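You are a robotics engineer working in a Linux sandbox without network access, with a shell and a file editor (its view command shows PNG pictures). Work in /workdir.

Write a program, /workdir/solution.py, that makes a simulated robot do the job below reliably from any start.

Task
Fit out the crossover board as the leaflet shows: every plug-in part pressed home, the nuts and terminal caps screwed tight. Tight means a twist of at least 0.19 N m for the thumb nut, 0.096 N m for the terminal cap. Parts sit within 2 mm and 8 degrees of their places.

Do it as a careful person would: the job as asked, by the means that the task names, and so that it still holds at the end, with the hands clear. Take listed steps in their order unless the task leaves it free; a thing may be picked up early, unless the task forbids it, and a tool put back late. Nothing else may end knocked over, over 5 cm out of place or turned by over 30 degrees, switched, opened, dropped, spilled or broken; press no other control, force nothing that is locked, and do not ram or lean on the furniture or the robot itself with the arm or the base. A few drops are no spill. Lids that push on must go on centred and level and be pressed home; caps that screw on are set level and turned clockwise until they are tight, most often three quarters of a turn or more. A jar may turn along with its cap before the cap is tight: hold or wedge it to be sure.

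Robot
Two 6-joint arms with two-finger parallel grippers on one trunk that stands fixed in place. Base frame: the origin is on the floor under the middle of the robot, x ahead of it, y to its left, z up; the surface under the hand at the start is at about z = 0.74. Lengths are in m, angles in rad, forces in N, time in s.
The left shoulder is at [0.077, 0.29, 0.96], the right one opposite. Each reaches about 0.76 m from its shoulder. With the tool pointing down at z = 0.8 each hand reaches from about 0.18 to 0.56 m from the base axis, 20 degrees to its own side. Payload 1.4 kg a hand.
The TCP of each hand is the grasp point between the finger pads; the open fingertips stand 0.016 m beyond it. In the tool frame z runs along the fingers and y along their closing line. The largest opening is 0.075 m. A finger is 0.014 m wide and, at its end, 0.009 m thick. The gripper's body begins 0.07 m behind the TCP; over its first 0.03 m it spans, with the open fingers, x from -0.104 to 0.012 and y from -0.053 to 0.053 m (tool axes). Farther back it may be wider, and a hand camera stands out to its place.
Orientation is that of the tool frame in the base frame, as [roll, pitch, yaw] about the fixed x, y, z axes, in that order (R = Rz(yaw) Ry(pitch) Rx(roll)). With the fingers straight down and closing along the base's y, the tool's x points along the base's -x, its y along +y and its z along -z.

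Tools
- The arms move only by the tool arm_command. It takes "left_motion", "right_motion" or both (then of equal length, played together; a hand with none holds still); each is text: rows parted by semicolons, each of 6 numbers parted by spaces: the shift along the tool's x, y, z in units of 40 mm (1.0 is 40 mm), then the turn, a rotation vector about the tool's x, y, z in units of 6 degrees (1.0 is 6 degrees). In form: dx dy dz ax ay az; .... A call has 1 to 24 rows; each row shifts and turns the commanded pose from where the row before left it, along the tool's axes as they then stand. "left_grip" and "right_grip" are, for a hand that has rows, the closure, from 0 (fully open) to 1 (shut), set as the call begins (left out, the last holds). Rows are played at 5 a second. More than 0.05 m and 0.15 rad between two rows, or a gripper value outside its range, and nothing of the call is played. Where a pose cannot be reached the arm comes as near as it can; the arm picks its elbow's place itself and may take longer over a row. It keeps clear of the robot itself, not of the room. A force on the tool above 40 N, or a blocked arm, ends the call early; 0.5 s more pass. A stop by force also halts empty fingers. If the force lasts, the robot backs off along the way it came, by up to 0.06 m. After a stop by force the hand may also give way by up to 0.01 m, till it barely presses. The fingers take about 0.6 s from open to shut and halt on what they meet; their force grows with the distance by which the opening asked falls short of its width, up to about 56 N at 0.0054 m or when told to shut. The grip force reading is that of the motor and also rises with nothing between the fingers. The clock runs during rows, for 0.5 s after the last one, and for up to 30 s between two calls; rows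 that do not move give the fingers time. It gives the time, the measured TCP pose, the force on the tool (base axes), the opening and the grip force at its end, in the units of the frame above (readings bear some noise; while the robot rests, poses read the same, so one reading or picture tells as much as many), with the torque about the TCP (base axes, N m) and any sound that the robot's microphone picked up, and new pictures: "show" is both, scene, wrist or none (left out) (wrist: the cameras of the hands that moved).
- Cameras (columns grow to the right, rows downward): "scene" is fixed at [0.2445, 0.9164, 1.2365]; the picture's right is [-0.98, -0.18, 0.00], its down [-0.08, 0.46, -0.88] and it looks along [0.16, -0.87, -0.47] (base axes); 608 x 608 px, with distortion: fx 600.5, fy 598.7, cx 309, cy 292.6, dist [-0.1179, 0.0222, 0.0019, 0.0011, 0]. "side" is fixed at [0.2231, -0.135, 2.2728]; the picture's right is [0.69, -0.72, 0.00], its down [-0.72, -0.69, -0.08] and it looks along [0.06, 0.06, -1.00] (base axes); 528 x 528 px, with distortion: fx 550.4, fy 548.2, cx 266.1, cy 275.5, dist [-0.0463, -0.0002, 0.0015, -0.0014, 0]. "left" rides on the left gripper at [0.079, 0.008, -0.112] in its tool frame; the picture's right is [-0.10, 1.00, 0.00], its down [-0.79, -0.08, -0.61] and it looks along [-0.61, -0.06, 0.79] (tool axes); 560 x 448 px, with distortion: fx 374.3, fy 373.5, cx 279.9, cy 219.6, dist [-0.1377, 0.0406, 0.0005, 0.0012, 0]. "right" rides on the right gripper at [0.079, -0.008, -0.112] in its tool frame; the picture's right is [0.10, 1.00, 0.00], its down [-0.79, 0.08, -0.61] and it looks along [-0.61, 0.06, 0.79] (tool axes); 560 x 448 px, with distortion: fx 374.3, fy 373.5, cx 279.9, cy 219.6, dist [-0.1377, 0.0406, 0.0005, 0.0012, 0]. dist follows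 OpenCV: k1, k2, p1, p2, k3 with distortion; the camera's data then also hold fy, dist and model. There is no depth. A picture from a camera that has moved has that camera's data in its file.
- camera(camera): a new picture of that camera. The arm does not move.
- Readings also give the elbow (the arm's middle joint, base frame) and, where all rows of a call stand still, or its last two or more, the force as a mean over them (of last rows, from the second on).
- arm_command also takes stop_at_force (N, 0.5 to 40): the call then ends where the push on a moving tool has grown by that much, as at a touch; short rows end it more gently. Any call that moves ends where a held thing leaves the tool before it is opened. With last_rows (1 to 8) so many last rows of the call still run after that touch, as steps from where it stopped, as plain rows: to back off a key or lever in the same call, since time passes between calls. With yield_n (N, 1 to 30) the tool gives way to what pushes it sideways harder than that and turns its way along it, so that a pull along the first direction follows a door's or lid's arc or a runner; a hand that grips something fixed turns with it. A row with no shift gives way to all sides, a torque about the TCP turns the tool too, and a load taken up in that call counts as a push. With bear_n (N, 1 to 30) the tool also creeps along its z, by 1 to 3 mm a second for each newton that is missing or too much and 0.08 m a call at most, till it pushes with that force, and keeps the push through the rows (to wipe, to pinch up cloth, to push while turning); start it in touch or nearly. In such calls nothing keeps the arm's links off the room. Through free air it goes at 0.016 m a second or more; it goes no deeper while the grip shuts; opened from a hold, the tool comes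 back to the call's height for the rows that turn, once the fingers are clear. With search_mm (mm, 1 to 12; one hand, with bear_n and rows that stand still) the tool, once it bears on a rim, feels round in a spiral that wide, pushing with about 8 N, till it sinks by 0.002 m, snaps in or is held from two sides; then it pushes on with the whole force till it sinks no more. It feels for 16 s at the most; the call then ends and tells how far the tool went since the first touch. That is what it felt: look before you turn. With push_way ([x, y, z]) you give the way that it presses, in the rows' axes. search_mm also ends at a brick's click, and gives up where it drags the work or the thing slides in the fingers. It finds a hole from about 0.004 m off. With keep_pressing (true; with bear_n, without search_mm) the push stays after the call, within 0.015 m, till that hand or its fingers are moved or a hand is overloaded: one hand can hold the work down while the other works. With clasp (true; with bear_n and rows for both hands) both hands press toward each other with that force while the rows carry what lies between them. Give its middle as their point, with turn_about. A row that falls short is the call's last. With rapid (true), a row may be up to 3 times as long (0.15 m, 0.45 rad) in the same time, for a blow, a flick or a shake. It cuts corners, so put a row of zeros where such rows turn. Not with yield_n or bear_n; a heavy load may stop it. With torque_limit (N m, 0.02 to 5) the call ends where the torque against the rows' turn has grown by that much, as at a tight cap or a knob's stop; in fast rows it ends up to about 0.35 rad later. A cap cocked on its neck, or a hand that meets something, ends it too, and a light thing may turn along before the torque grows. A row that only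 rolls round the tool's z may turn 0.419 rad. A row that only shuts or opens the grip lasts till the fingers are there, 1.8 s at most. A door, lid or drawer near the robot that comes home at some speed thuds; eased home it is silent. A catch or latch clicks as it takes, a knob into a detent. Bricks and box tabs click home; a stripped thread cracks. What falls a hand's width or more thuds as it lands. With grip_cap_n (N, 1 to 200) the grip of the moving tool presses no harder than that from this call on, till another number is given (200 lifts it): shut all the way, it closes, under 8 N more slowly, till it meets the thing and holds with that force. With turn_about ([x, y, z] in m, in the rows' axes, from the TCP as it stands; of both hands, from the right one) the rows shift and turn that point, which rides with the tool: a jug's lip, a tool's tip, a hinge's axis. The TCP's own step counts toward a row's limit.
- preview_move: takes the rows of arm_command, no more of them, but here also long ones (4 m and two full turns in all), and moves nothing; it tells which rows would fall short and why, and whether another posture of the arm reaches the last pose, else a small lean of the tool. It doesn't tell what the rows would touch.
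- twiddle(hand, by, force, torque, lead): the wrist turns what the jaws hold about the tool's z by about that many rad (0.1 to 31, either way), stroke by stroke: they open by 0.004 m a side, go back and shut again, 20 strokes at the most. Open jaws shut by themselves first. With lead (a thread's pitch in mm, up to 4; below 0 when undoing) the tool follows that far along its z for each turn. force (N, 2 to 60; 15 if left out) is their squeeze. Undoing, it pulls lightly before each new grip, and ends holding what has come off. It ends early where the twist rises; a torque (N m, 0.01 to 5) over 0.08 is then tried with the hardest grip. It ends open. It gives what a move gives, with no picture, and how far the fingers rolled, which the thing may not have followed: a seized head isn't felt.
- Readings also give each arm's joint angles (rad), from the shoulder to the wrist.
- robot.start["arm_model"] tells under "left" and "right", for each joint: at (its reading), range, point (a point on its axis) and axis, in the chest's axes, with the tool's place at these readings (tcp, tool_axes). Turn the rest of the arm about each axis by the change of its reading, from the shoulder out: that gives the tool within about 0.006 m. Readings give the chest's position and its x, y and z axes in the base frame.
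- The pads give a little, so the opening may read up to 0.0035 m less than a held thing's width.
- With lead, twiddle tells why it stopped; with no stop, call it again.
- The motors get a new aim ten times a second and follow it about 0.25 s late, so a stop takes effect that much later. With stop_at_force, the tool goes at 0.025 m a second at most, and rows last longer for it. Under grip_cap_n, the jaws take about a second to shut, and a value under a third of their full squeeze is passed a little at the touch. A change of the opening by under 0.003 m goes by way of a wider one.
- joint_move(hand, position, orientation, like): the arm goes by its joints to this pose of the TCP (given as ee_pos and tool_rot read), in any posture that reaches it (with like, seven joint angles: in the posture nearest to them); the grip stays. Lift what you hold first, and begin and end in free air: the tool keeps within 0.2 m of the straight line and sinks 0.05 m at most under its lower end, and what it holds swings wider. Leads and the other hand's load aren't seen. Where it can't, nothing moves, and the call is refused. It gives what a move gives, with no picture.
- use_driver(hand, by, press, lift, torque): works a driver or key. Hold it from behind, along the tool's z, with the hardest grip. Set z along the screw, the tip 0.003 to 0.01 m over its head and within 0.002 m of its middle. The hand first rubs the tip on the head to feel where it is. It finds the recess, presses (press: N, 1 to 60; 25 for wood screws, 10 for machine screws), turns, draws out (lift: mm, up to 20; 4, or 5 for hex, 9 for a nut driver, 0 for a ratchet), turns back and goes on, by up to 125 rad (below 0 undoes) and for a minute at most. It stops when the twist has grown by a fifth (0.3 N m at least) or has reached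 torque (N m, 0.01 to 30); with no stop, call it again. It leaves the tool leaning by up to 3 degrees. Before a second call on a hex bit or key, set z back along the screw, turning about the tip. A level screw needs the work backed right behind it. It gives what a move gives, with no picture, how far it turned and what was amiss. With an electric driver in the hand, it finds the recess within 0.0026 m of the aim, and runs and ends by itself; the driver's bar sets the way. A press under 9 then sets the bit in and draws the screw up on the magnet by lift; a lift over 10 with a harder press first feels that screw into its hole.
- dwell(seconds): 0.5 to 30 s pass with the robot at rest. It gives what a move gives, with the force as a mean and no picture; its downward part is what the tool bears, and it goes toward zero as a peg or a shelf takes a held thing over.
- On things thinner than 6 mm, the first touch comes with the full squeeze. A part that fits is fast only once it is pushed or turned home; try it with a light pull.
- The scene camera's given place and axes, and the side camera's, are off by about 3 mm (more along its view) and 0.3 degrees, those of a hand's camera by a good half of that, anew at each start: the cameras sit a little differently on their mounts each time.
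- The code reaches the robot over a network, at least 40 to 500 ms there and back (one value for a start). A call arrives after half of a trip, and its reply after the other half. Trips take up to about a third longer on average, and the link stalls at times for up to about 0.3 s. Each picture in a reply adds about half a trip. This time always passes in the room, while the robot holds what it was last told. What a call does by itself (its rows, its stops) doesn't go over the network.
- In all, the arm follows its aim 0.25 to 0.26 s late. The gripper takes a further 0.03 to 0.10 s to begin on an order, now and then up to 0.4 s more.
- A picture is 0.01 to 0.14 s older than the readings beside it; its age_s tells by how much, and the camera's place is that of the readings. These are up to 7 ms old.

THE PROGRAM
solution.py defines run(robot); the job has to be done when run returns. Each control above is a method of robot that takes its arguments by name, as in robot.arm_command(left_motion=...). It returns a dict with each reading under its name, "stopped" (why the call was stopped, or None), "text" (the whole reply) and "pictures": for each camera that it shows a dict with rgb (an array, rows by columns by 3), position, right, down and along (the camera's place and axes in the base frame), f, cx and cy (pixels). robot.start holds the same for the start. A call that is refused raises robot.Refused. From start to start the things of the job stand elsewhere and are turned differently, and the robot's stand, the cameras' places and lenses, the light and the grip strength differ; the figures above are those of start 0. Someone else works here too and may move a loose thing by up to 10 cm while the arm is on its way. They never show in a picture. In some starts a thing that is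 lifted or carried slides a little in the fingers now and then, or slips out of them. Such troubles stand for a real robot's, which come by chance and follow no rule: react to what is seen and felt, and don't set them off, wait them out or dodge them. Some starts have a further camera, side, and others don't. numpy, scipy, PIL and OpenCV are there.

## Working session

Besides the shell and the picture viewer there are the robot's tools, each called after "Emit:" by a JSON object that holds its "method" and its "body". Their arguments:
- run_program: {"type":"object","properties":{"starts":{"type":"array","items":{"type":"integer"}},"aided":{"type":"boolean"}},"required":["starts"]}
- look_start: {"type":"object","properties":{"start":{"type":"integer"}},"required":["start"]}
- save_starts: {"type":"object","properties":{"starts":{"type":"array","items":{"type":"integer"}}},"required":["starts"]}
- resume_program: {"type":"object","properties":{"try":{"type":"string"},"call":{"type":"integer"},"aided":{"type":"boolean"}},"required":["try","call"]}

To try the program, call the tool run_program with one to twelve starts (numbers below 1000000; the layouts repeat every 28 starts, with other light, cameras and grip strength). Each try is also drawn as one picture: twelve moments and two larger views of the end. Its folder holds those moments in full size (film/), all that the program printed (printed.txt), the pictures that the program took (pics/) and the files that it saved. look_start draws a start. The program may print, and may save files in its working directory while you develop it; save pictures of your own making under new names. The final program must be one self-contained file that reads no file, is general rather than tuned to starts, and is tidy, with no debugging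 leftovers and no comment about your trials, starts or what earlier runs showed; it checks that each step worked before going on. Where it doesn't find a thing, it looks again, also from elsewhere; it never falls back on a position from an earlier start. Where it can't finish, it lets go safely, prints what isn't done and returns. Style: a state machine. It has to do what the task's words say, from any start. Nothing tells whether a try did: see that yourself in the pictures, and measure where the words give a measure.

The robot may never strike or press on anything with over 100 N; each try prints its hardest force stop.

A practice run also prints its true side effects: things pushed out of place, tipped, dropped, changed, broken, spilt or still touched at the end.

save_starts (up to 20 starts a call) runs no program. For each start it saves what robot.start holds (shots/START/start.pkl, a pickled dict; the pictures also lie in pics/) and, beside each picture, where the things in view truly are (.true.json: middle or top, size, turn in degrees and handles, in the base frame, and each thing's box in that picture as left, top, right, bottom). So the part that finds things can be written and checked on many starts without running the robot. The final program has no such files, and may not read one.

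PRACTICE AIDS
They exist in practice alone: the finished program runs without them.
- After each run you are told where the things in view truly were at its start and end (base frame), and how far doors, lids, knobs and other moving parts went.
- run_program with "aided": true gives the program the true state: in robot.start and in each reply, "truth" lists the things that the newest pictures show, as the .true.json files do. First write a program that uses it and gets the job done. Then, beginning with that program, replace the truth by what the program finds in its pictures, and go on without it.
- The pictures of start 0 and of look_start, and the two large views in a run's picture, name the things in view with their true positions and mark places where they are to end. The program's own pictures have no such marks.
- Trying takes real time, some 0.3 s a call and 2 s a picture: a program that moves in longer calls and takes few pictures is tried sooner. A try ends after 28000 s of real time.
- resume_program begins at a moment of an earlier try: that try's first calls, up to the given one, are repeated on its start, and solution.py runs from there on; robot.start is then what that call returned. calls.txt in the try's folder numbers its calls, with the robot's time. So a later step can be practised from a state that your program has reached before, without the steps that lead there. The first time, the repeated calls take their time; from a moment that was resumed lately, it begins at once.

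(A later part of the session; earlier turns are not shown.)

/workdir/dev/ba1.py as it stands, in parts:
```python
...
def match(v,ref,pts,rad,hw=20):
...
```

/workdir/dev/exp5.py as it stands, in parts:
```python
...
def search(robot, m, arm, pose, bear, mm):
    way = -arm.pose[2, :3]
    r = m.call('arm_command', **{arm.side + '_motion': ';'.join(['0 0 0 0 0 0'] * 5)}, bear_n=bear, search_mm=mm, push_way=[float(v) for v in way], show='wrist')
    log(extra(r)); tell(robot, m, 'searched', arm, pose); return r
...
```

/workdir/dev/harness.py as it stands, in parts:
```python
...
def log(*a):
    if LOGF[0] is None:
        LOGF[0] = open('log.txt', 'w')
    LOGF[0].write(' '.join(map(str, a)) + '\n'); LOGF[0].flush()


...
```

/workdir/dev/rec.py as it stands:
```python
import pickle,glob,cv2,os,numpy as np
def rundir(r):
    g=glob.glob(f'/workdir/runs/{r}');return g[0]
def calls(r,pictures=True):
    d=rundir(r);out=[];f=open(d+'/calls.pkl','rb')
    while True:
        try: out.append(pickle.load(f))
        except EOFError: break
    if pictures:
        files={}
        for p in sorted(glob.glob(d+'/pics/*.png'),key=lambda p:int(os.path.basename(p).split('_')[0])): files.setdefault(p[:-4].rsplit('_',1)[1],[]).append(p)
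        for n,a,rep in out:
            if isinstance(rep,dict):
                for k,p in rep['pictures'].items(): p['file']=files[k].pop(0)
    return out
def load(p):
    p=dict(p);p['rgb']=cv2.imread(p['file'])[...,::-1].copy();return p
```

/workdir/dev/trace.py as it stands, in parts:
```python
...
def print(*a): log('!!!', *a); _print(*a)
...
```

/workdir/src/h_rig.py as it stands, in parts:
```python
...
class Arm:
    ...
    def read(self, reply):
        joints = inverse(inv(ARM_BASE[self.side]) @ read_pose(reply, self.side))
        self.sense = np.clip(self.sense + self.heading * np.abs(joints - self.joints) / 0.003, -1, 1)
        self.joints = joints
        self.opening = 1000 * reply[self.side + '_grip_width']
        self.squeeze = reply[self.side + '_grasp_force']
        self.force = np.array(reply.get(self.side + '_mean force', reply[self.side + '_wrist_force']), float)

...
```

```bash
cd /workdir; sed -n '296,440p' runs/024_start26/log.txt | cut -c1-130
```

```text
    refit #542 0.59 [0.4, -0.2, -1.4, 1.9, 2.2, 0.0]
    took #548 left [22.0, 22.0] 20.2
    refit #549 0.7 [-0.1, -0.1, -0.8, 4.1, -3.5, -0.0]
#549 t1567 cpu126 EXAMINE 
    refit #550 0.69 [1.9, 1.1, 1.1, -2.5, 4.0, -0.0]
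    refit #551 0.72 [-0.2, -0.2, -0.0, -0.6, -0.2, 0.0]
    refit #553 0.66 [2.0, -0.4, 0.1, -2.9, 2.2, 0.1]
    refit #554 0.74 [0.6, 0.1, 0.2, -0.9, 0.5, 0.0]
    examined [0.4, -0.1, 0.2, -1.4, 0.7, 30.6]
#554 t1579 cpu127 DECIDE 
    pass closing [-0.94, -0.34, 0.0] z [-0.07, 0.2, -0.98] at [0.1, -0.3, 20.7]
    refit #557 0.78 [-0.6, 0.1, -0.3, 0.5, -2.0, -0.0]
    refit #557 0.69 [3.6, 1.5, -0.2, -0.6, 4.8, -0.2]
    settle #563 [-0.4, 0.7, 1.8]
    took #564 right [22.0, 22.0] 20.2
    refit #566 0.64 [-0.5, 1.1, -0.9, -5.8, -1.7, -0.0]
#566 t1600 cpu129 DECIDE 
#566 t1600 cpu130 FIT 
    refit #568 0.69 [-0.3, 0.4, -0.5, -0.4, -0.1, -0.0]
    hover right learned True trim [0.3, -0.2, -0.1, 0.0, 0.1, -0.0] tool z [-0.1, 0.29, -0.95]
    touch #569 aim [0.0, 0.0, 0.0] got [0.5, 2.3, -0.0] z 6.9
      press False [-0.7, 1.5, 0.1] z 5.1 F [0.6, 0.3, 17.1]
    touch #571 aim [-0.3, -1.7, -0.3] got [-0.6, 0.5, -0.0] z 6.8
      press False [-1.3, -0.6, 0.1] z 4.7 F [-0.2, -0.6, 15.5]
    touch #573 aim [0.3, -2.1, 1.0] got [0.7, 0.6, 1.1] z 5.8
      press False [0.4, -0.7, 1.1] z 3.8 F [0.1, -0.2, 16.3]
    touch #575 aim [-0.3, -2.8, 1.4] got [0.7, -0.2, 1.6] z 5.6
      press False [-0.3, -1.4, 2.2] z 4.2 F [0.5, -0.4, 17.7]
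    touch #577 aim [-1.3, -3.7, -3.1] got [0.1, -0.9, -1.6] z 5.8
      press False [-1.1, -1.4, -0.9] z 4.5 F [-0.5, -0.6, 16.1]
    touch #579 aim [-2.1, -3.0, -2.3] got [-0.3, -0.2, -0.7] z 5.7
      press False [-0.8, -1.5, 0.0] z 4.7 F [-0.2, -0.1, 16.5]
    touch #581 aim [-2.9, -2.5, -2.9] got [-0.5, -0.5, -1.5] z 5.7
      press False [-0.7, -1.6, -1.0] z 4.4 F [-1.4, -1.2, 16.4]
    touch #583 aim [-3.8, -2.2, -3.5] got [-0.4, -0.3, -2.0] z 5.9
      press False [-1.0, -1.8, -1.2] z 4.4 F [-1.4, -1.0, 17.3]
    touch #585 aim [-4.6, -1.9, -3.5] got [-0.2, -0.8, -2.2] z 5.8
      press False [-0.8, -2.2, -1.6] z 4.5 F [-1.4, -1.0, 16.2]
    touch #587 aim [-5.6, -1.4, -3.4] got [-0.5, -0.7, -2.2] z 5.8
      press False [-0.9, -2.2, -1.5] z 4.7 F [-0.8, -0.4, 17.2]
    touch #589 aim [-6.3, -0.9, -3.3] got [-0.8, -0.5, -2.1] z 6.2
      press False [-1.4, -1.8, -1.5] z 4.7 F [-0.9, -0.9, 16.2]
    touch #591 aim [-3.6, -1.6, -1.8] got [-0.3, -0.7, -0.9] z 5.9
    touch #592 aim [-2.5, -1.7, -1.6] got [-1.0, -1.2, -1.5] z 6.7
      press False [-2.1, -1.9, -1.5] z 4.6 F [0.1, 0.4, 15.2]
    touch #594 aim [-1.0, -1.6, -1.1] got [0.6, -0.1, -1.0] z 5.7
      press False [-0.1, -1.3, -0.8] z 4.1 F [-1.0, -0.3, 16.0]
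!!! FIT: the can capacitor does not go in
#595 t1671 cpu131 RECOVER 
#597 t1673 cpu131 EXAMINE 
    refit #598 0.82 [1.3, 1.1, -0.7, 3.6, 1.8, 0.0]
    refit #599 0.65 [-0.1, 0.7, -2.0, 0.9, 0.1, 0.0]
    refit #600 0.73 [-0.1, -0.1, 1.2, 7.9, 3.5, 0.1]
    refit #601 0.71 [0.2, 0.9, -1.4, 1.5, -0.2, -2.0]
    examined [0.1, 1.6, -3.4, 0.5, -3.3, 156.3]
#601 t1682 cpu132 DECIDE 
#601 t1682 cpu133 FIT 
    refit #603 0.73 [0.5, -0.4, -0.6, 2.1, 2.1, 0.0]
    hover right learned True trim [0.2, -0.3, -0.2, 0.1, 0.1, -0.0] tool z [0.19, -0.2, -0.96]
    touch #604 aim [0.0, 0.0, 0.0] got [0.1, -0.7, -0.2] z 4.1
      press False [-1.3, -0.4, -0.4] z 2.2 F [0.1, 0.4, 16.7]
    touch #606 aim [-0.2, 0.8, -0.0] got [-0.3, -0.4, -1.6] z 3.4
      press False [-1.8, -0.5, -2.3] z 2.3 F [0.1, 0.5, 18.5]
    touch #608 aim [0.0, 1.7, 1.9] got [-0.3, 0.1, -0.2] z 3.9
      press False [-2.1, -0.1, -1.1] z 2.6 F [-0.3, -0.9, 17.6]
    touch #610 aim [0.9, 2.1, 0.3] got [0.4, 0.9, -0.2] z 5.0
      press False [-1.6, 0.8, -0.3] z 2.2 F [0.4, 0.2, 16.2]
    touch #612 aim [1.5, 1.0, 1.1] got [-0.4, 0.6, -0.7] z 3.3
      press False [-2.7, 1.4, -1.6] z 1.9 F [-0.9, -0.7, 18.2]
    touch #614 aim [2.4, 0.5, 1.5] got [-0.2, 0.4, -0.3] z 3.5
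      press False [-1.8, 0.4, -1.3] z 2.2 F [-0.3, -0.2, 17.6]
    touch #616 aim [3.2, 0.2, 1.7] got [0.1, 0.4, -0.1] z 3.5
      press False [-1.6, 0.4, -1.2] z 2.4 F [-0.7, 0.2, 17.8]
    touch #618 aim [3.9, -0.1, 1.8] got [0.2, 0.2, 0.1] z 3.8
      press False [-1.5, 0.2, -0.6] z 2.4 F [-0.2, 0.5, 19.4]
    touch #620 aim [4.5, -0.4, 1.7] got [0.1, -0.0, 0.8] z 4.9
      press False [-1.9, 0.2, 0.3] z 3.1 F [-0.4, -0.1, 17.1]
    touch #622 aim [5.1, -0.5, 1.3] got [0.2, -0.0, 0.3] z 4.3
      press False [-1.4, 0.2, -0.3] z 3.1 F [-1.5, -0.6, 17.4]
    touch #624 aim [3.2, -1.0, 3.9] got [-0.3, 0.2, 2.6] z 4.4
      press False [-1.8, 0.1, 2.1] z 3.2 F [-0.3, -0.1, 18.6]
    touch #626 aim [5.1, -1.1, 1.2] got [-0.1, -0.0, 0.6] z 4.5
    touch #627 aim [5.8, -1.2, 0.9] got [0.3, -0.4, 0.2] z 5.0
      press False [-1.6, -0.4, -0.4] z 3.1 F [-0.9, -0.4, 16.9]
    touch #629 aim [3.2, -0.4, 0.9] got [-0.3, -0.2, -0.3] z 4.4
!!! FIT: the can capacitor does not go in
#629 t1753 cpu134 RECOVER 
#631 t1756 cpu134 EXAMINE 
    refit #632 0.83 [-1.3, 2.0, 3.3, -3.0, -7.8, 2.0]
    refit #633 0.76 [0.8, -0.6, -0.3, 0.4, -0.4, -0.0]
    refit #634 0.72 [-1.8, 1.6, 3.6, -8.1, -5.5, 3.4]
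    refit #635 0.68 [0.5, -0.4, -0.6, -1.0, -0.8, 0.0]
    examined [1.3, -0.9, -0.8, -0.7, -1.1, 6.0]
#635 t1764 cpu136 DECIDE 
#635 t1764 cpu137 FIT 
    refit #637 0.68 [-0.0, -0.3, -0.8, 0.8, 0.9, 0.0]
    hover right learned True trim [0.4, -0.1, -0.2, 0.0, 0.0, 0.0] tool z [0.18, -0.24, -0.95]
    touch #638 aim [0.0, 0.0, 0.0] got [0.2, -3.0, -0.1] z 3.8
    touch #639 aim [-0.3, 1.7, 0.0] got [0.9, -1.0, -0.3] z 4.0
      press False [-0.5, -1.1, -0.9] z 0.2 F [-0.1, -0.0, 15.0]
    touch #641 aim [-1.2, 2.4, 0.3] got [0.5, -0.9, -0.9] z 1.5
      press False [-0.1, -1.3, -1.1] z -1.4 F [-0.2, 0.8, 14.9]
    touch #643 aim [-1.6, 3.5, 0.8] got [0.2, -1.2, -0.9] z 0.1
      press False [-0.8, -1.7, -1.5] z -4.6 F [-0.4, -0.3, 15.0]
    touch #645 aim [-1.9, 4.5, 1.3] got [-0.1, -1.5, -0.9] z -3.1
    touch #646 aim [-2.0, 5.8, 1.8] got [0.5, -1.2, -0.6] z -3.1
    touch #647 aim [-2.5, 6.8, 2.2] got [0.4, -1.0, -0.5] z -3.0
      press False [-0.5, -1.1, -1.2] z -4.8 F [0.6, 0.8, 17.3]
    touch #649 aim [-2.9, 7.8, 2.4] got [-0.0, -0.7, -0.1] z -3.0
      press False [-0.5, -0.9, -0.6] z -4.5 F [0.1, 0.4, 17.4]
    touch #651 aim [-3.0, 8.5, 2.4] got [-0.0, -0.5, -0.1] z -3.1
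      press False [-0.2, -0.7, -0.7] z -4.6 F [-0.2, 0.2, 16.4]
    touch #653 aim [-2.7, 9.7, 2.1] got [-0.1, -0.6, -0.4] z -3.0
      press False [-0.6, -0.9, -1.0] z -4.3 F [0.3, 0.9, 16.4]
    touch #655 aim [-2.6, 10.7, 2.1] got [0.6, -0.2, -0.2] z -2.6
      press False [-0.5, -0.8, -0.9] z -4.5 F [-0.6, -0.0, 15.7]
    touch #657 aim [-3.7, 11.6, 3.0] got [0.2, -0.3, 0.0] z -3.0
      press False [-0.4, -0.6, -0.6] z -4.6 F [0.9, 1.6, 17.9]
    touch #659 aim [-4.2, 12.4, 3.3] got [-0.1, -0.3, 0.4] z -2.8
      press False [-0.5, -0.5, -0.1] z -4.5 F [0.6, 1.5, 17.2]
    touch #661 aim [-4.5, 13.3, 3.4] got [-0.3, 0.0, 0.6] z -2.9
      press False [-0.5, -0.2, -0.0] z -4.3 F [-0.3, 0.3, 17.5]
!!! FIT: the can capacitor does not go in
#662 t1833 cpu138 RECOVER 
#664 t1836 cpu138 EXAMINE 
    refit #665 0.77 [-2.6, 3.4, 4.2, -4.5, -6.9, -0.6]
    refit #666 0.68 [0.4, -0.3, 0.1, -1.7, -1.2, -0.0]
    refit #667 0.64 [-0.4, 3.1, 1.9, -3.0, -1.6, -0.0]
    refit #668 0.72 [0.3, -0.2, -0.3, 0.7, 0.5, 0.0]
    examined [0.7, -0.5, -0.1, -1.0, -0.7, 3.4]
#668 t1845 cpu139 DECIDE 
#668 t1845 cpu140 FIT 
    refit #670 0.66 [0.1, -0.0, -0.1, -0.3, -0.2, -0.0]
    hover right learned True trim [0.5, 0.2, -0.1, 0.0, 0.1, 0.1] tool z [-0.18, 0.25, -0.95]
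    touch #671 aim [0.0, 0.0, 0.0] got [1.6, 3.8, 0.3] z 2.7
    touch #672 aim [-1.1, -1.8, 1.8] got [-0.7, 0.6, 2.0] z 3.4
      press False [-0.6, 2.1, 2.2] z 1.8 F [-0.0, 0.5, 16.7]
    touch #674 aim [-0.1, -2.2, -2.8] got [-0.5, 1.0, -2.5] z 3.4
      press False [-0.4, 2.5, -2.1] z 1.7 F [-0.1, 0.4, 17.0]
    touch #676 aim [0.4, -3.4, 2.4] got [1.2, -0.0, 2.5] z 3.0
      press False [1.4, 0.8, 2.6] z 0.6 F [-0.8, 0.9, 16.0]
    touch #678 aim [-0.6, -3.5, 3.4] got [1.0, -0.4, 3.4] z 3.2
      press False [1.2, 0.3, 3.5] z -0.3 F [0.5, 1.0, 17.0]
    touch #680 aim [-1.9, -4.0, -1.2] got [1.0, -1.2, -0.8] z 3.0
    #682 ['heard: snap'] 
```

```bash
cd /workdir; python - <<'EOF'
import re
for st in (9,26,14,23,2,3):
    L=open(f'runs/024_start{st}/log.txt').read().splitlines()
    name=None;seq=[];print('== start',st)
    for l in L:
        m=re.search(r'LOCATE (.*)',l)
        if m: name=m.group(1).strip()
        if 'hover' in l: seq=[];tz=re.search(r'tool z \[(.*)\]',l).group(1).split(',')[2]
        m=re.search(r'touch #\d+ aim (.*) got \[(.*)\] z (\S+)',l)
        if m: g=[float(x) for x in m.group(2).split(',')];seq.append(f'({g[0]:.1f},{g[1]:.1f}){m.group(3)}')
        m=re.search(r'press (\w+) \[.*\] z (\S+) F',l)
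        if m and seq: seq[-1]+='>'+m.group(2)
        if 'snap' in l and seq: seq[-1]+='*'
        if ('release' in l or '!!! FIT' in l) and seq and name and not re.search('coil|nut|cap$',name):
            print(name[:6],tz,len(seq),' '.join(seq if len(seq)<6 else seq[:3]+['..']+seq[-2:]));seq=[]
EOF
```

```text
== start 9
film c  -0.9 1 (1.5,-1.2)6.2*>-4.0
film c  -0.98 1 (-0.4,0.7)6.9*>-2.2
box ca  -0.97 1 (0.4,-0.3)7.6*>-2.1
can ca  -0.96 2 (-2.7,0.2)6.2 (0.0,1.3)5.8*>-3.2
link p  -1.0 2 (-1.4,1.0)5.0>2.6 (0.3,0.5)4.7*>-4.6
cement  -0.89 1 (0.1,-0.7)8.0*>-3.3
power   -0.98 2 (-1.3,3.3)6.8 (0.2,1.0)6.0*>-3.2
tweete  -1.0 2 (1.9,-3.8)6.8 (-0.0,-1.5)7.0*>-2.1
load p  -0.9 3 (0.8,1.9)7.2>4.8 (0.1,0.2)7.5>3.9 (0.4,-2.7)7.1*>-4.7
cement  -1.0 14 (2.3,-1.9)8.7 (1.0,-1.7)8.6>7.4* (-0.8,0.9)1.5>0.2 .. (0.7,0.4)5.3>-1.0 (0.2,0.5)1.9
cement  -1.0 2 (1.6,-2.0)6.7 (0.9,-1.1)6.9*>-1.4
== start 26
film c  -0.97 2 (-2.3,-0.8)5.4 (0.3,0.8)4.9*>-4.2
film c  -0.97 1 (0.1,-1.4)5.9*>-2.1
box ca  -1.0 2 (2.9,2.1)7.2 (0.6,-0.4)5.7*>-2.6
can ca  -0.95 14 (0.5,2.3)6.9>5.1 (-0.6,0.5)6.8>4.7 (0.7,0.6)5.8>3.8 .. (-1.0,-1.2)6.7>4.6 (0.6,-0.1)5.7>4.1
can ca  -0.96 14 (0.1,-0.7)4.1>2.2 (-0.3,-0.4)3.4>2.3 (-0.3,0.1)3.9>2.6 .. (0.3,-0.4)5.0>3.1 (-0.3,-0.2)4.4
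can ca  -0.95 14 (0.2,-3.0)3.8 (0.9,-1.0)4.0>0.2 (0.5,-0.9)1.5>-1.4 .. (-0.1,-0.3)-2.8>-4.5 (-0.3,0.0)-2.9>-4.3
can ca  -0.95 6 (1.6,3.8)2.7 (-0.7,0.6)3.4>1.8 (-0.5,1.0)3.4>1.7 .. (1.0,-0.4)3.2>-0.3 (1.0,-1.2)3.0*>-7.0
link p  -1.0 1 (0.1,0.5)6.0*>-2.8
cement  -1.0 1 (1.9,-0.7)6.7*>-2.6
power   -1.0 2 (0.5,2.2)7.0>5.1 (-1.2,0.1)6.9*>-2.4
cement  -1.0 1 (-1.0,-1.1)8.3*>0.3
tweete  -0.91 1 (-0.5,-0.6)6.6*>-1.3
load p  -0.97 1 (-0.1,-0.6)6.7*>-1.2
== start 14
film c  -0.97 1 (-0.2,0.0)6.5*>-3.5
film c  -0.98 1 (1.0,0.8)6.3*>-2.4
box ca  -1.0 1 (1.5,-0.6)7.9*>-0.2
can ca  -0.95 1 (1.0,0.3)6.7*>-1.9
link p  -0.91 1 (0.1,-0.8)6.7>1.3
link p  -0.9 8 (-0.5,2.9)5.9 (-1.3,1.8)4.9>0.5 (-9.9,-7.8)13.6 .. (-2.7,-2.3)13.5 (-1.4,-0.9)13.1>59.1
link p  -0.88 5 (0.4,-1.5)7.3>2.6 (-6.9,-5.8)14.1 (-5.6,-4.0)13.7 (-4.0,-3.1)14.4 (-1.7,-0.9)13.6>55.9
link p  -0.88 8 (-1.4,-0.8)6.0>1.6 (-10.2,-7.4)17.8 (-9.1,-5.2)17.4 .. (-2.8,0.5)15.5 (-1.0,0.4)15.9>58.7
link p  -0.96 2 (2.6,0.8)6.4 (0.7,1.1)6.7*>-2.4
cement  -0.93 4 (0.4,-1.2)9.2>5.7 (1.3,0.0)9.0>5.8 (-0.9,-1.0)9.3>5.8 (0.4,1.8)8.6>2.2
power   -1.0 1 (0.2,0.8)5.1*>-3.1
cement  -1.0 3 (2.3,1.8)7.6 (-1.2,0.1)7.5>5.1 (0.4,0.1)6.5*>-2.0
tweete  -0.87 1 (0.6,-0.1)6.2*>-2.7
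load p  -1.0 1 (0.2,0.8)6.0*>-2.0
== start 23
film c  -0.9 2 (0.6,-2.3)7.0>2.9 (1.4,-0.8)6.1*>-4.8
film c  -0.97 1 (1.2,-0.2)7.7*>-0.7
box ca  -1.0 3 (2.0,-2.7)8.9 (-0.3,-0.6)8.8>7.8 (0.3,0.8)7.1*>0.5
can ca  -1.0 14 (1.3,-1.5)5.6>2.5 (0.9,-1.2)5.5>2.5 (0.2,0.3)5.5>2.5 .. (0.3,-0.2)7.2>4.5 (0.4,0.9)7.3>4.7
can ca  -0.99 2 (-2.4,-0.8)7.4 (-1.0,-0.5)7.1*>-1.7
link p  -0.88 1 (-0.3,0.8)7.3*>-2.4
cement  -0.9 1 (-0.4,0.5)7.6*>-3.7
power   -1.0 1 (2.0,0.3)4.5*>-4.5
cement  -0.98 4 (-0.9,2.0)7.1>4.2 (-1.6,1.4)6.9 (-2.0,-0.6)7.1>4.1 (-0.6,0.6)6.2*>-2.9
tweete  -0.97 1 (0.3,0.0)6.9*>-2.1
load p  -0.98 1 (-0.3,0.1)6.7*>-1.1
== start 2
film c  -0.82 1 (0.1,-0.9)7.0*>-4.4
film c  -0.91 2 (2.4,0.8)6.7 (0.0,1.2)6.8*>-4.0
box ca  -0.83 1 (0.6,-1.1)6.6*>-4.7
link p  -1.0 1 (-1.0,0.6)4.8*>-4.1
cement  -0.82 4 (3.2,-4.5)8.2 (2.4,-4.0)8.3 (-0.2,-3.1)8.6 (0.3,-0.7)7.9*>-3.2
power   -0.98 2 (1.9,-1.6)6.2 (1.1,-1.7)6.1*>-4.2
cement  -0.98 1 (-0.4,1.6)6.7*>-3.2
tweete  -0.95 2 (-1.6,-1.7)7.3 (0.4,0.4)6.8*>-2.2
load p  -0.89 1 (0.3,-0.9)5.6*>-2.9
can ca  -0.88 1 (0.6,2.0)6.2*>-3.9
== start 3
film c  -0.98 2 (1.0,2.1)6.5>3.4 (-0.0,-1.2)5.7*>-4.1
film c  -0.97 2 (-1.8,0.3)7.2>5.0 (0.0,1.6)6.6*>-2.3
box ca  -1.0 1 (0.3,-0.3)7.3*>-3.0
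can ca  -0.98 12 (0.5,-0.8)6.2>3.6 (-0.7,-0.8)6.3>3.9 (0.0,-0.9)6.2>4.0 .. (-0.2,-0.4)6.1>3.4 (1.7,0.6)6.0>0.3
can ca  -0.97 11 (-2.9,0.0)4.7 (-0.8,-0.7)4.4>0.6 (-0.1,0.0)4.3>0.4 .. (0.3,0.3)4.6>0.3 (0.3,-1.4)5.2*>-9.1
link p  -0.97 2 (0.8,-0.1)5.7>3.6 (-0.1,0.3)6.1*>-2.7
cement  -0.98 1 (0.9,-0.5)7.2*>-2.6
power   -1.0 2 (-0.1,-2.7)6.2 (0.0,-1.3)6.8*>-3.5
cement  -0.98 1 (-0.8,-0.3)7.5*>-1.1
tweete  -0.89 1 (0.0,1.0)7.3*>-1.8
load p  -1.0 1 (0.3,-0.6)6.2*>-2.5
```

```bash
cd /workdir; sed -n '308,345p' runs/024_start14/log.txt | cut -c1-150; cd dev; python cl.py 024_start14 556 575 q | cut -c1-250
```

```text
    refit #510 0.78 [-0.7, -0.1, -0.4, -0.4, 0.6, 0.0]
    refit #510 0.68 [0.6, 0.2, 0.2, 0.5, -0.1, 0.0]
    settle #514 [-0.6, 0.7, 1.6]
    took #516 right [22.0, 22.0] 20.2
    refit #518 0.74 [1.8, -4.9, -0.7, -11.4, -7.6, -0.5]
#518 t1473 cpu88 DECIDE 
#518 t1473 cpu89 FIT 
    refit #520 0.67 [-0.5, 3.2, 2.3, 13.8, 8.1, -0.9]
    hover right learned True trim [-0.1, 0.2, -0.1, -0.1, 0.1, 0.1] tool z [-0.24, 0.36, -0.9]
REFUSED arm_command row 3 steps farther than a row can; nothing moved
!!! FIT: a move was refused: row 3 steps farther than a row can; nothing moved
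#520 t1478 cpu89 RECOVER 
#522 t1482 cpu89 EXAMINE 
    refit #523 0.77 [0.9, 0.1, 0.2, -0.2, -1.3, 0.1]
    refit #524 0.64 [-0.3, 0.9, -1.8, -0.9, -1.7, 0.0]
    refit #525 0.76 [-0.5, 1.4, -0.1, -1.3, -0.1, 0.0]
    refit #526 0.67 [-0.7, 1.0, -0.7, -5.4, -3.7, 0.2]
    examined [-1.0, 1.9, -2.5, -6.0, -5.6, -4.6]
#526 t1492 cpu91 DECIDE 
#526 t1492 cpu92 FIT 
    refit #528 0.67 [-0.5, 0.6, -0.4, 0.1, -0.3, 0.0]
    hover right learned True trim [0.2, 0.0, -0.2, -0.0, 0.1, -0.0] tool z [-0.21, 0.22, -0.95]
    touch #529 aim [0.0, 0.0, 0.0] got [1.0, 0.3, 0.1] z 6.7
    #530 ['heard: snap'] 
      press True [0.4, -1.6, 0.2] z -1.9 F [-0.2, 0.6, 13.9]
    release right off [0.9, -0.5, -0.4] tool x [0.55, -0.78, -0.3] z [-0.21, 0.22, -0.95]
    seen can ca True 1 0.61 0.52 [-0.2, -0.1, -1.0] h 0.0
#533 t1507 cpu92 LOCATE link plug
    measure link plug 2 True [161.4, 27.8, -11.1] up [-1.0, -0.0, -0.0] score 1.67  pins
#536 t1515 cpu93 PICK 
    pick left closing [-0.0, -1.0, -0.0] z [0.94, -0.0, -0.34] at [-14.2, 0.0, -4.5] down -0.94
    refit #538 0.77 [0.0, 0.3, -0.4, 0.8, 0.1, -0.0]
    settle #546 [0.6, -1.8, 1.0]
    took #547 left [16.0, 16.0] 14.6
    refit #548 0.76 [-0.4, -0.1, -0.9, 0.0, -2.2, 0.1]
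#548 t1535 cpu95 DECIDE 
    pass closing [-0.0, -1.0, 0.0] z [-0.42, 0.0, -0.91] at [4.8, -0.0, 19.7]
    refit #549 0.78 [-0.0, -0.1, 0.1, -0.1, 0.5, 0.1]
556 right 2 t1548.5 pos [318.  113.6 878.1] cmd-pos [-0.2  1.5 -0.8] slack [ 2.2  5.6 -0.  -9.9 -0.5 -6. ] F [-1.5 -0.1 -0.8] op25.3  q [1.08, 0.38, 2.16, -0.43, 0.17, -0.07]
557 right 2 t1549.5 pos [317.8 113.5 878. ] cmd-pos [-0.4  0.8 -0.4] slack [  1.3   2.5   4.5 -13.2  -2.4  -6.2] F [-0.7 -0.7 -0.1] op25.3  q [1.08, 0.38, 2.16, -0.43, 0.17, -0.07]
558 right 2 t1550.7 pos [317.8 113.7 878.1] cmd-pos [-0.4  0.6 -0.5] slack [ 1.3  2.3  3.3 -9.6 -1.5 -5.4] F [-0.5  0.   0.6] op14.8  q [1.08, 0.38, 2.16, -0.43, 0.17, -0.08]
559 left 1 t1552.0 pos [336.1 130.3 861.2] cmd-pos [1.4 2.7 4.8] slack [  8.1  -7.3 -11.7  21.5  -0.8  18.6] F [ 1.2  0.  -0.2] op22.7  q [-0.14, 0.53, 1.91, 0.9, 0.63, -1.0]
560 left 3 t1553.2 pos [340.9 143.9 879.6] cmd-pos [1.9 4.  5.3] slack [  9.3  -8.6 -16.7  25.1  -8.8  19.2] F [-0.5 -0.3 -0.6] op22.7  q [-0.1, 0.52, 1.85, 1.01, 0.62, -0.94]
560 right 3 t1553.2 pos [300.9  98.6 890.2] cmd-pos [-2.3 -0.7 -1.7] slack [ 3.1 -1.1  8.4 -5.3 -1.1  3.4] F [ 1.3  2.8 -3.3] op14.8  q [1.1, 0.28, 2.24, -0.41, 0.19, -0.07]
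561 left 14 t1557.0 pos [290.9 439.5 998.5] cmd-pos [0.  4.6 7.7] slack [ 10.5   5.9 -38.2  26.4  -2.5  17.8] F [ 0.2 -0.7 -0.1] op22.7  q [0.51, 0.15, 1.59, 1.4, -0.0, 0.21]
561 right 14 t1557.0 pos [332.1 -55.5 815.2] cmd-pos [-0.4  0.6 -4.7] slack [  3.   14.1   1.6 -10.9   3.5   7.5] F [0.3 0.5 1.1] op14.8  q [0.76, 0.37, 2.09, 0.35, 0.24, 0.73]
563 right 13 t1560.4 pos [332.2 -54.7 802.8] cmd-pos [-6.  -3.4 -9. ] slack [ 2.6 20.1  8.6  0.1 -4.8 -0.2] F [-0.7  0.2  3.6] op14.8  q [0.77, 0.38, 2.13, 0.26, 0.26, 0.74]
564 right 5 t1561.6 pos [329.1 -55.4 797.3] cmd-pos [-43.4 -31.6 -34.9] slack [  2.6  69.2  49.8  80.3 -43.2  -9.2] F [-1.2 -0.6  9.3] op14.8  q [0.77, 0.4, 2.14, 0.25, 0.26, 0.75]
565 right 5 t1562.4 pos [329.4 -55.3 797.4] cmd-pos [-67.6 -48.5 -52.2] slack [  6.4 115.3  79.6 108.  -63.7   0.2] F [1.6 0.  9.4] op14.8  q [0.77, 0.4, 2.14, 0.26, 0.26, 0.75]
568 right 5 t1565.3 pos [307.6 -77.3 805.2] cmd-pos [-29.5 -16.9 -24.6] slack [  6.   65.3  24.8  49.1 -37.    1.8] F [ 0.5  0.3 -1.5] op14.8  q [0.76, 0.37, 2.12, 0.44, 0.23, 0.74]
569 left 24 t1571.2 pos [321.3 185.8 912.7] cmd-pos [-0.3  1.   4.1] slack [  8.8   1.5 -13.9  25.4  16.1  23. ] F [1.1 1.4 0.4] op75.2  q [0.08, 0.03, 2.33, 0.57, 0.71, -0.86]
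569 right 24 t1571.2 pos [281.   56.4 928.2] cmd-pos [-15.2  -9.1 -34. ] slack [  2.7  60.5  36.3   4.9 -14.1  25.4] F [1.3 0.9 0. ] op14.8  q [0.7, 0.2, 2.42, -0.55, -1.09, -1.08]
570 left 5 t1572.8 pos [275.7 127.  916.2] cmd-pos [-1.8  3.1  3.5] slack [ 15.7   1.7 -18.8  57.1  14.8  47.8] F [ 1.9  0.9 -0.9] op75.2  q [-0.06, -0.01, 2.57, 0.3, 0.94, -1.21]
570 right 5 t1572.8 pos [265.8  53.2 869.2] cmd-pos [-22.4 -14.7 -34.1] slack [  3.9  69.6  48.2 -12.8 -15.9  42.5] F [ 0.8 -1.2  2.6] op14.8  q [0.71, 0.43, 2.52, -0.88, -1.14, -1.16]
572 left 24 t1578.8 pos [319.4 382.7 965.1] cmd-pos [2.8 4.7 2.9] slack [  6.   18.5 -33.3  18.   -4.9  15.9] F [-1.3 -1.7 -1.8] op75.2  q [0.42, 0.12, 1.76, 1.22, 0.17, -0.03]
572 right 24 t1578.8 pos [327.  -51.6 853.5] cmd-pos [-23.4 -14.1 -31. ] slack [  7.   80.6   7.5  59.6 -18.6  15.6] F [ 0.6 -0.4  0.4] op14.8  q [0.77, 0.26, 2.06, 0.44, 0.19, 0.64]
573 left 4 t1580.2 pos [288.1 440.6 998.8] cmd-pos [3.2 4.4 3.7] slack [  1.9  20.9 -38.7  19.   -6.9  13.3] F [-1.  -1.2 -0.7] op75.2  q [0.52, 0.15, 1.58, 1.41, 0.01, 0.22]
573 right 4 t1580.2 pos [326.3 -59.3 808.4] cmd-pos [-29.6 -20.1 -33.6] slack [  8.2  75.7  36.2  33.3 -19.3  15.5] F [-0.4 -0.6  2.1] op14.8  q [0.78, 0.36, 2.13, 0.31, 0.26, 0.74]
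575 right 13 t1583.7 pos [330.9 -56.5 802. ] cmd-pos [-38.1 -25.3 -41.4] slack [  6.7  91.8  47.   38.9 -37.5  16.4] F [-0.1 -0.5  5. ] op14.8  q [0.78, 0.38, 2.14, 0.25, 0.29, 0.74]
```

```bash
cd /workdir/dev; python - <<'EOF'
from rec import calls
import collections,re
C=calls('024_start14',False)
for n in (564,565,566,567):
    r=C[n][2]
    print(n,C[n][0],{k:v for k,v in C[n][1].items() if 'motion' not in k}, r if isinstance(r,str) else [l for l in r['text'].splitlines() if not re.match(r'(left_|right_|chest|clock)',l)], '' if isinstance(r,str) else [k for k in r if not re.match(r'(left_|right_|chest|clock)',k)])
cnt=collections.Counter()
for st in (9,26,14,23,2,3):
    for n,(name,a,r) in enumerate(calls(f'024_start{st}',False)):
        if isinstance(r,dict):
            for l in r['text'].splitlines():
                if not re.match(r'(left_|right_|chest|clock)',l): cnt[re.sub(r'[-\d.]+','N',l)[:230]]+=1
for k,v in cnt.most_common(): print(v,k)
EOF
cat ../src/g_space.py | sed -n 1,70p
```

```text
564 arm_command {'show': 'none'} ["right hand out of reach, approached as far as the arm can: row 3 (row 3: the arm would meet the robot's body; short by 0.012 m and 0.035 rad)", "right joints allow a turn about the tool's z of: [1.222, -2.967]"] ['stopped', 'text', 'right hand out of reach, approached as far as the arm can', "right joints allow a turn about the tool's z of", 'pictures']
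565 arm_command {'show': 'none'} ["right hand out of reach, approached as far as the arm can: row 1 (row 1: the arm would meet the robot's body; short by 0.012 m and 0.035 rad)", "right joints allow a turn about the tool's z of: [1.222, -2.967]"] ['stopped', 'text', 'right hand out of reach, approached as far as the arm can', "right joints allow a turn about the tool's z of", 'pictures']
566 arm_command {'show': 'none'} REFUSED row 1 steps farther than a row can; nothing moved 
567 dwell {'seconds': 0.6} [] ['stopped', 'text', 'pictures']
3727 right joints allow a turn about the tool's z of: [N, N]
2442 left joints allow a turn about the tool's z of: [N, N]
434 taken
75 stopped in row N (right hand): the torque grew by the amount asked; the commanded pose is now the measured one
60 heard: snap
43 stopped in row N (left hand): the torque grew by the amount asked; the commanded pose is now the measured one
11 right hand out of reach, approached as far as the arm can: row N (row N: the arm would meet the robot's body; short by N m and N rad)
6 stopped in row N (right hand): the held thing left the tool; the commanded pose is now the measured one
1 heard: pop
from f_paint import *


# --------------------------------------------------------------- free space

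TABLE_TOP = block((TABLE_FRONT - 5, 900), (-1500, 1500), (TABLE - 40, TABLE))
BEAM = block((-200, 170), (-445, 445), (790, 860))
BACK_OF_BENCH = block((330, 700), (-900, 900), (TABLE, 110))
LINK_BALLS = [(0, 0.5, 42), (0, 1, 48), (1, 0.25, 40), (1, 0.5, 36), (1, 0.75, 36), (1, 1, 44), (2, 1, 40)]


def place_balls(pose, balls):
    centres = apply(pose, balls[..., :3])
    return np.concatenate([centres, np.broadcast_to(balls[..., 3:], centres.shape[:-1] + (1,))], -1)


def link_balls(joints):
    """An arm up to its wrist as balls, from the arm's base."""
    points = arm_points(joints)
    centres = [points[..., k, :] * (1 - share) + points[..., k + 1, :] * share for k, share, _ in LINK_BALLS]
    outward = -(turn(2, joints[..., 0]) @ turn(1, joints[..., 1:4].sum(-1)))[..., :3, 0]
    centres += [points[..., 3, :] + 72 * outward, 0.7 * points[..., 2, :] + 0.3 * points[..., 3, :] + 55 * outward]
    radii = np.array([ball[2] for ball in LINK_BALLS] + [44, 36])
    centres = np.stack(centres, -2)
    return np.concatenate([centres, np.broadcast_to(radii[:, None], centres.shape[:-1] + (1,))], -1)


def part_balls(kind):
    """Points on the corners, edges and pins of a part."""
    points = body_edges(kind)[0][:, -1]
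    if kind.pitch:
        points = np.vstack([points, [[0, y, -kind.half[2] - PIN_LENGTH] for y in (kind.pitch / 2, -kind.pitch / 2)]])
    return np.c_[points, np.ones(len(points))]


def gaps(balls, solids, reach=30.0):
    """The smallest distance of each set of balls from the solids, as far as reach."""
    flat = balls.reshape(-1, 4)
    best = np.full(len(flat), reach)
    low, high = (flat[:, :3] - flat[:, 3:] - reach).T.copy(), (flat[:, :3] + flat[:, 3:] + reach).T.copy()
    lowest, highest = low.min(1, initial=np.inf), high.max(1, initial=-np.inf)
    for solid in solids:
        bottom, top = solid.centre - solid.extent, solid.centre + solid.extent
        if np.all(lowest < top) and np.all(highest > bottom):
            near = np.flatnonzero((low[2] < top[2]) & (low[1] < top[1]) & (high[1] > bottom[1])
                                  & (low[0] < top[0]) & (high[0] > bottom[0]))
            best[near] = np.minimum(best[near], solid.distance(flat[near, :3]) - flat[near, 3])
    return best.reshape(balls.shape[:-1]).min(-1, initial=reach)


def ball_gaps(a, b):
    return (norm(a[..., :, None, :3] - b[..., None, :, :3]) - a[..., :, None, 3] - b[..., None, :, 3]).min((-1, -2))


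def hand_gaps(balls, pose, opening):
    """The smallest distance of each set of balls from a hand."""
    return (hand_distance(apply(inv(pose), balls[..., :3]), opening) - balls[..., 3]).min(-1)


def interpolate(waypoints, step=0.07):
    """Joint angles in small steps along straight lines between the waypoints."""
    path = [waypoints[0][None]]
    for a, b in zip(waypoints, waypoints[1:]):
        path.append(np.linspace(a, b, int(np.max(np.abs(b - a) * [1.5, 1.5, 1.2, 0.8, 0.6, 0.4]) / step) + 2)[1:])
    return np.vstack(path)


def between(a, b, count):
    """Poses on the straight way from a to b, without a."""
    return a @ twist(np.linspace(0, 1, count + 1)[1:, None] * untwist(inv(a) @ b))
```

```bash
cd /workdir/dev; cat state.py; ls -la /tmp/state_* ; cat t55.py; sed -n '540,556p' ../runs/024_start14/log.txt | cut -c1-150; sed -n '432,456p' ../runs/024_start9/log.txt | cut -c1-150
```

```text
"""Replay a run and pickle the rig's state (at calls, or on entering methods) so it can be loaded under the current sources."""
import sys,pickle,io,copy
sys.path[:0]=['/workdir/dev','/workdir/src']
def save(run,uptos,methods=()):
    import replay as RP
    def prepare(S,R):
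        def hook(cls,name,always):
            old=getattr(cls,name)
            def new(self,*a,**k):
                if always or R.n in uptos: dump(self,R.n,name*always,a if always else ())
                return old(self,*a,**k)
            setattr(cls,name,new)
        hook(S.Rig,'call',False);hook(S.Mover,'picture',False)
        for name in methods: hook(S.Fitter,name,True)
    def dump(m,n,name,a):
        d={k:v for k,v in m.__dict__.items() if k not in('robot','reply')};d['args']=a
        pickle.dump(d,open(f'/tmp/state_{run.split("_")[0]}_{run.split("start")[1]}_{n}{name}.pkl','wb'));print('saved',n,name,flush=True)
    RP.replay(run,max(uptos),prepare=prepare)
def load(run,n):
    import n_main as N, replay as RP,os
    class U(pickle.Unpickler):
        def find_class(s,mod,name): return getattr(N,name) if mod=='sol' else super().find_class(mod,name)
    f=f'/tmp/state_{run.split("_")[0]}_{run.split("start")[1]}_{n}.pkl'
    d=U(open(f if os.path.exists(f) else f'/tmp/state_{run[:3]}_{n}.pkl','rb')).load()
    m=N.Fitter.__new__(N.Fitter);m.__dict__.update(d);m.robot=RP.Replay(run)
    def fix(x):
        if isinstance(x,N.Place): return next(q for q in N.PLACES if (q.x,q.y,q.z)==(x.x,x.y,x.z))
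        if isinstance(x,N.Kind): return next(k for k in N.KINDS if k.name==x.name)
        if isinstance(x,N.Part): x.kind=fix(x.kind);x.place=fix(x.place)
        return x
    for p in m.parts+m.spares: fix(p)
    m.args=[fix(a) for a in d.get('args',())]
    return m
if __name__=='__main__': save(sys.argv[1],[int(a) for a in sys.argv[2:] if a.isdigit()],[a for a in sys.argv[2:] if not a.isdigit()])
-rw-r--r-- 1 agent agent    75748 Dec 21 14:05 /tmp/state_018_14_338.pkl
-rw-r--r-- 1 agent agent 26192042 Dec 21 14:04 /tmp/state_018_14_338take_stock.pkl
-rw-r--r-- 1 agent agent 37215460 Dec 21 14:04 /tmp/state_018_14_45take_stock.pkl
-rw-r--r-- 1 agent agent    71220 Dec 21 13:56 /tmp/state_018_310.pkl
-rw-r--r-- 1 agent agent    77524 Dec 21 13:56 /tmp/state_018_342.pkl
-rw-r--r-- 1 agent agent    78812 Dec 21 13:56 /tmp/state_018_344.pkl
-rw-r--r-- 1 agent agent    57603 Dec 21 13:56 /tmp/state_018_45.pkl
-rw-r--r-- 1 agent agent   156133 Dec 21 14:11 /tmp/state_018_729.pkl
-rw-r--r-- 1 agent agent    62874 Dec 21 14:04 /tmp/state_018_89.pkl
from state import *
from n_main import *
import time
np.set_printoptions(precision=2,suppress=True,linewidth=200)
m=load('018_start14',342)
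place=[p for p in PLACES if p.kind is CAN][0]
m.parts=[]
for p in PLACES[:PLACES.index(place)]:
    q=Part(p.kind,p.pose);q.place=p;m.parts.append(q)
for arm in m.arms:
    t=time.process_time();g=m.fitting_grasps(arm,place);print(arm.side,len(head_grasps(CAN)),len(g),np.unique(np.round(np.arctan2(g.poses[:,1,1],g.poses[:,0,1])/DEG),return_counts=True),g.cost[[0,-1]],time.process_time()-t)
rng=np.random.default_rng(1)
for k in range(int(sys.argv[1])):
    pose=shift([rng.uniform(-120,180),rng.uniform(-420,480),TABLE+11])@turn(2,rng.uniform(0,7))@turn(1,np.pi/2)@turn(2,rng.uniform(0,7))
    part=Part(CAN,pose)
    if gaps(place_balls(pose,part_balls(CAN)),BOARD+RAILS)<2: continue
    t=time.process_time();w=m.best_way(part,place)
    if not w: print('no way',pose[:3,3]);continue
    arm,g=w[0];g=turn(2,rng.uniform(0,7))@g@twist(rng.normal(0,1,6)*[.5,0,.5,0,DEG,0])
    t1=time.process_time();w2,c=m.plan_way(place,{arm:Grasps(CAN,g[None])})
    print(len(w),g[:3,2],g[:3,3],'->',w2 and [(a.side,h[:3,2].round(1).tolist()) for a,h in w2],round(c,1),round(t1-t,1),round(time.process_time()-t1,1),flush=True)
    refit #773 0.81 [0.1, 0.4, 0.4, -0.0, 0.1, -0.0]
    took #780 left [29.0, 29.0] 27.6
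    refit #781 0.74 [-0.3, -0.0, -0.9, -0.1, -4.1, 0.1]
#781 t2005 cpu132 DECIDE 
    pass closing [1.0, 0.0, 0.0] z [0.0, -0.42, -0.91] at [0.0, 3.3, 16.5]
!!! DECIDE: the arms are in each other's way
#783 t2009 cpu133 RECOVER 
#784 t2011 cpu133 EXAMINE 
    refit #785 0.6 [-1.1, 0.2, 1.0, 0.5, 1.5, 0.3]
    refit #786 0.74 [0.3, -0.0, -0.2, -0.1, 0.5, 0.1]
    examined [0.3, -0.0, -0.2, -0.1, 0.5, 0.1]
#786 t2015 cpu134 DECIDE 
    pass closing [1.0, 0.0, 0.0] z [0.0, -0.42, -0.91] at [0.0, 3.3, 16.5]
!!! DECIDE: the arms are in each other's way
#788 t2023 cpu135 RECOVER 
#789 t2024 cpu135 EXAMINE 
    refit #790 0.7 [-0.5, 0.7, 1.2, 0.2, 2.5, -0.5]
    refit #739 0.74 [-0.2, -0.0, -0.2, -0.1, -0.1, -0.0]
    examined [-0.2, -0.0, -0.2, -0.1, -0.1, -0.0]
#739 t1912 cpu132 DECIDE 
    pass closing [0.0, 1.0, 0.0] z [0.0, 0.0, -1.0] at [0.0, 0.0, 21.3]
    refit #743 0.69 [-0.1, -0.0, -0.1, -0.0, 0.2, -0.0]
    refit #743 0.58 [-1.7, 1.7, -1.3, 0.1, -0.4, -0.0]
    settle #747 [1.4, -0.9, 0.5]
    settle #751 [0.8, -0.2, -1.4]
!!! DECIDE: the fingers have missed the cement resistor
#752 t1936 cpu133 RECOVER 
#755 t1940 cpu133 EXAMINE 
    refit #758 0.74 [-0.3, -0.7, -2.0, -0.1, 0.8, 0.0]
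    refit #759 0.73 [-0.1, -0.0, -0.0, 0.0, -0.2, -0.0]
    examined [-0.1, -0.0, -0.0, 0.0, -0.2, -0.0]
#759 t1952 cpu134 DECIDE 
    pass closing [0.0, 1.0, 0.0] z [0.0, 0.0, -1.0] at [0.0, 0.0, 21.3]
    refit #762 0.77 [-0.3, -0.1, -0.2, 0.1, 0.8, 0.1]
    refit #762 0.73 [-1.5, 1.2, -0.6, -2.0, -3.0, 3.0]
    settle #766 [1.6, 1.6, 1.8]
    settle #770 [-0.9, 1.6, -0.1]
!!! DECIDE: the fingers have missed the cement resistor
#771 t1972 cpu134 RECOVER 
#774 t1976 cpu134 EXAMINE 
    refit #777 0.79 [-1.2, -2.0, 0.8, -0.3, -2.5, -0.1]
    refit #778 0.74 [-0.1, -0.1, -0.1, 0.0, -0.6, 0.1]
```

```bash
cd /workdir/dev; python cl.py 024_start9 743 755 | cut -c1-200; python cl.py 024_start9 770 773 | cut -c1-200; sed -n '416,432p;456,470p' ../runs/024_start9/log.txt | cut -c1-150
```

```text
744 right 4 t1926.5 pos [ 414.9 -141.7  882.1] cmd-pos [-1.9  2.5 -4.9] slack [  9.    5.7  10.7 -16.5   9.9  11.9] F [-0.5 -1.7  2.2] op35.2  q 
745 right 2 t1927.6 pos [ 415.  -139.9  879.3] cmd-pos [-2.2  1.6 -4.7] slack [ 6.7  5.6  7.7 -7.3  9.9  4.5] F [-1.3 -2.3  2.2] op35.2  q 
746 right 2 t1928.7 pos [ 415.  -140.   879.2] cmd-pos [-1.2  1.1 -4.6] slack [ 5.3  8.4  2.5 -3.5  9.4  2.6] F [-2.2 -1.6  1.2] op35.2  q 
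747 right 2 t1929.7 pos [ 415.1 -139.8  879. ] cmd-pos [-0.3  0.4 -4.3] slack [ 3.6  7.9  0.9 -4.1 10.9  0.8] F [-1.1 -2.2  0.8] op35.2  q 
748 right 4 t1931.2 pos [ 417.9 -134.3  875.7] cmd-pos [ 0.6  2.  -7. ] slack [ 10.7   8.4   8.5 -26.9  24.9  10.6] F [-2.  -2.2  2. ] op35.2  q 
749 right 2 t1932.2 pos [ 418.1 -133.4  874.8] cmd-pos [-2.4  2.6 -7.4] slack [ 10.9  10.4  10.1 -16.   16.8   8.2] F [-0.6 -2.1  2.4] op35.2  q 
750 right 2 t1933.3 pos [ 418.  -133.3  874.3] cmd-pos [-2.3  2.6 -8.1] slack [ 11.2  13.3   8.6 -16.5  16.9   3.2] F [-2.2 -2.4  1.9] op35.2  q 
751 right 2 t1934.4 pos [ 417.9 -133.1  874.3] cmd-pos [-1.7  2.5 -8.2] slack [ 10.1  16.5   6.  -17.3  13.6   2.4] F [-1.3 -2.1  2.4] op35.2  q 
752 right 2 t1935.8 pos [ 417.4 -130.9  870.8] cmd-pos [-1.2  0.3 -4.7] slack [ 3.6  5.9  6.3 -8.7 11.7  2. ] F [-0.9 -1.1  0.7] op0.0  q 
754 right 2 t1938.2 pos [ 419.2 -131.7  869.9] cmd-pos [-3.6  2.1  2.5] slack [ 4.6 -9.3  6.8  5.7 -8.2 -3.4] F [ 1.3 -1.5 -0.7] op34.9  q 
755 right 6 t1940.0 pos [ 408.8 -157.7  896.2] cmd-pos [ 1.  -1.3  3.5] slack [ -6.   -4.3  -3.2   2.5 -11.2  -8.4] F [ 0.2 -0.3 -0.5] op34.9  q 
770 right 2 t1971.0 pos [ 389.2 -107.9  875.1] cmd-pos [-4.   1.7 -2.9] slack [ 6.9 -0.7  9.3  1.5  9.1  3.4] F [-0.5 -1.1  1. ] op34.9  q 
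771 right 2 t1972.2 pos [ 388.2 -108.2  875.1] cmd-pos [-3.   2.  -2.9] slack [  7.6  -1.6  11.8 -11.7   9.2  10.1] F [ 0.5  0.  -0.1] op0.1  q 
773 right 2 t1974.6 pos [ 387.3 -108.7  874.6] cmd-pos [ 1.7 -0.   5. ] slack [ -1.  -12.7  -1.2  -0.9  -3.9   1.3] F [-0.3 -1.2 -1.5] op35.1  q 
    touch #719 aim [0.0, 0.0, 0.0] got [-1.3, 3.3, 0.3] z 6.8
    touch #720 aim [0.9, -1.6, -0.9] got [0.2, 1.0, -0.4] z 6.0
    #721 ['heard: snap'] 
      press True [-0.5, -0.5, -0.1] z -3.2 F [0.5, 0.3, 12.8]
    release right off [-0.2, 0.5, -0.7] tool x [-0.0, -0.97, -0.24] z [0.01, 0.24, -0.97]
    seen power  True 1 0.63 0.91 [0.3, -0.1, 0.4] h 0.0
#724 t1882 cpu129 LOCATE cement resistor
    measure cement resistor 2 True [187.9, 119.8, -12.1] up [-1.0, -0.0, -0.0] score 1.66  
#727 t1890 cpu130 PICK 
    pick left closing [0.0, 1.0, -0.0] z [1.0, -0.0, 0.0] at [-13.3, 0.0, -6.1] down -1.0
    refit #728 0.69 [-0.1, -0.9, 0.9, -0.8, -0.0, -0.0]
    settle #732 [0.4, -0.4, 1.5]
    took #736 left [26.0, 26.0] 24.9
    refit #737 0.74 [-0.2, -0.0, -0.6, 0.0, 1.3, 0.0]
#737 t1906 cpu131 EXAMINE 
    refit #738 0.71 [-0.1, -1.3, -0.1, -0.7, 0.5, -0.1]
    refit #739 0.74 [-0.2, -0.0, -0.2, -0.1, -0.1, -0.0]
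    refit #778 0.74 [-0.1, -0.1, -0.1, 0.0, -0.6, 0.1]
    examined [-0.1, -0.1, -0.1, 0.0, -0.6, 0.1]
#778 t1988 cpu135 DECIDE 
    pass closing [1.0, 0.0, 0.0] z [0.0, 0.0, 1.0] at [0.0, -0.0, -20.8]
    refit #783 0.8 [-0.2, 0.1, -0.0, 0.1, 0.9, 0.1]
    refit #783 0.72 [-1.7, -0.0, -0.5, -0.2, 0.2, 0.0]
    took #792 right [12.0, 12.0] 11.0
    refit #794 0.65 [-0.3, -0.3, 0.8, -0.7, 0.2, 0.0]
#794 t2018 cpu136 DECIDE 
    pass closing [-0.0, -1.0, 0.0] z [0.0, 0.0, -1.0] at [0.0, 0.0, 15.3]
!!! DECIDE: the hands cannot meet
#794 t2018 cpu137 RECOVER 
#795 t2019 cpu137 EXAMINE 
    refit #796 0.67 [-1.2, -0.9, -1.1, 0.5, -0.7, 0.1]
    refit #797 0.71 [0.1, 0.2, 0.4, 0.0, 0.0, 0.1]
```

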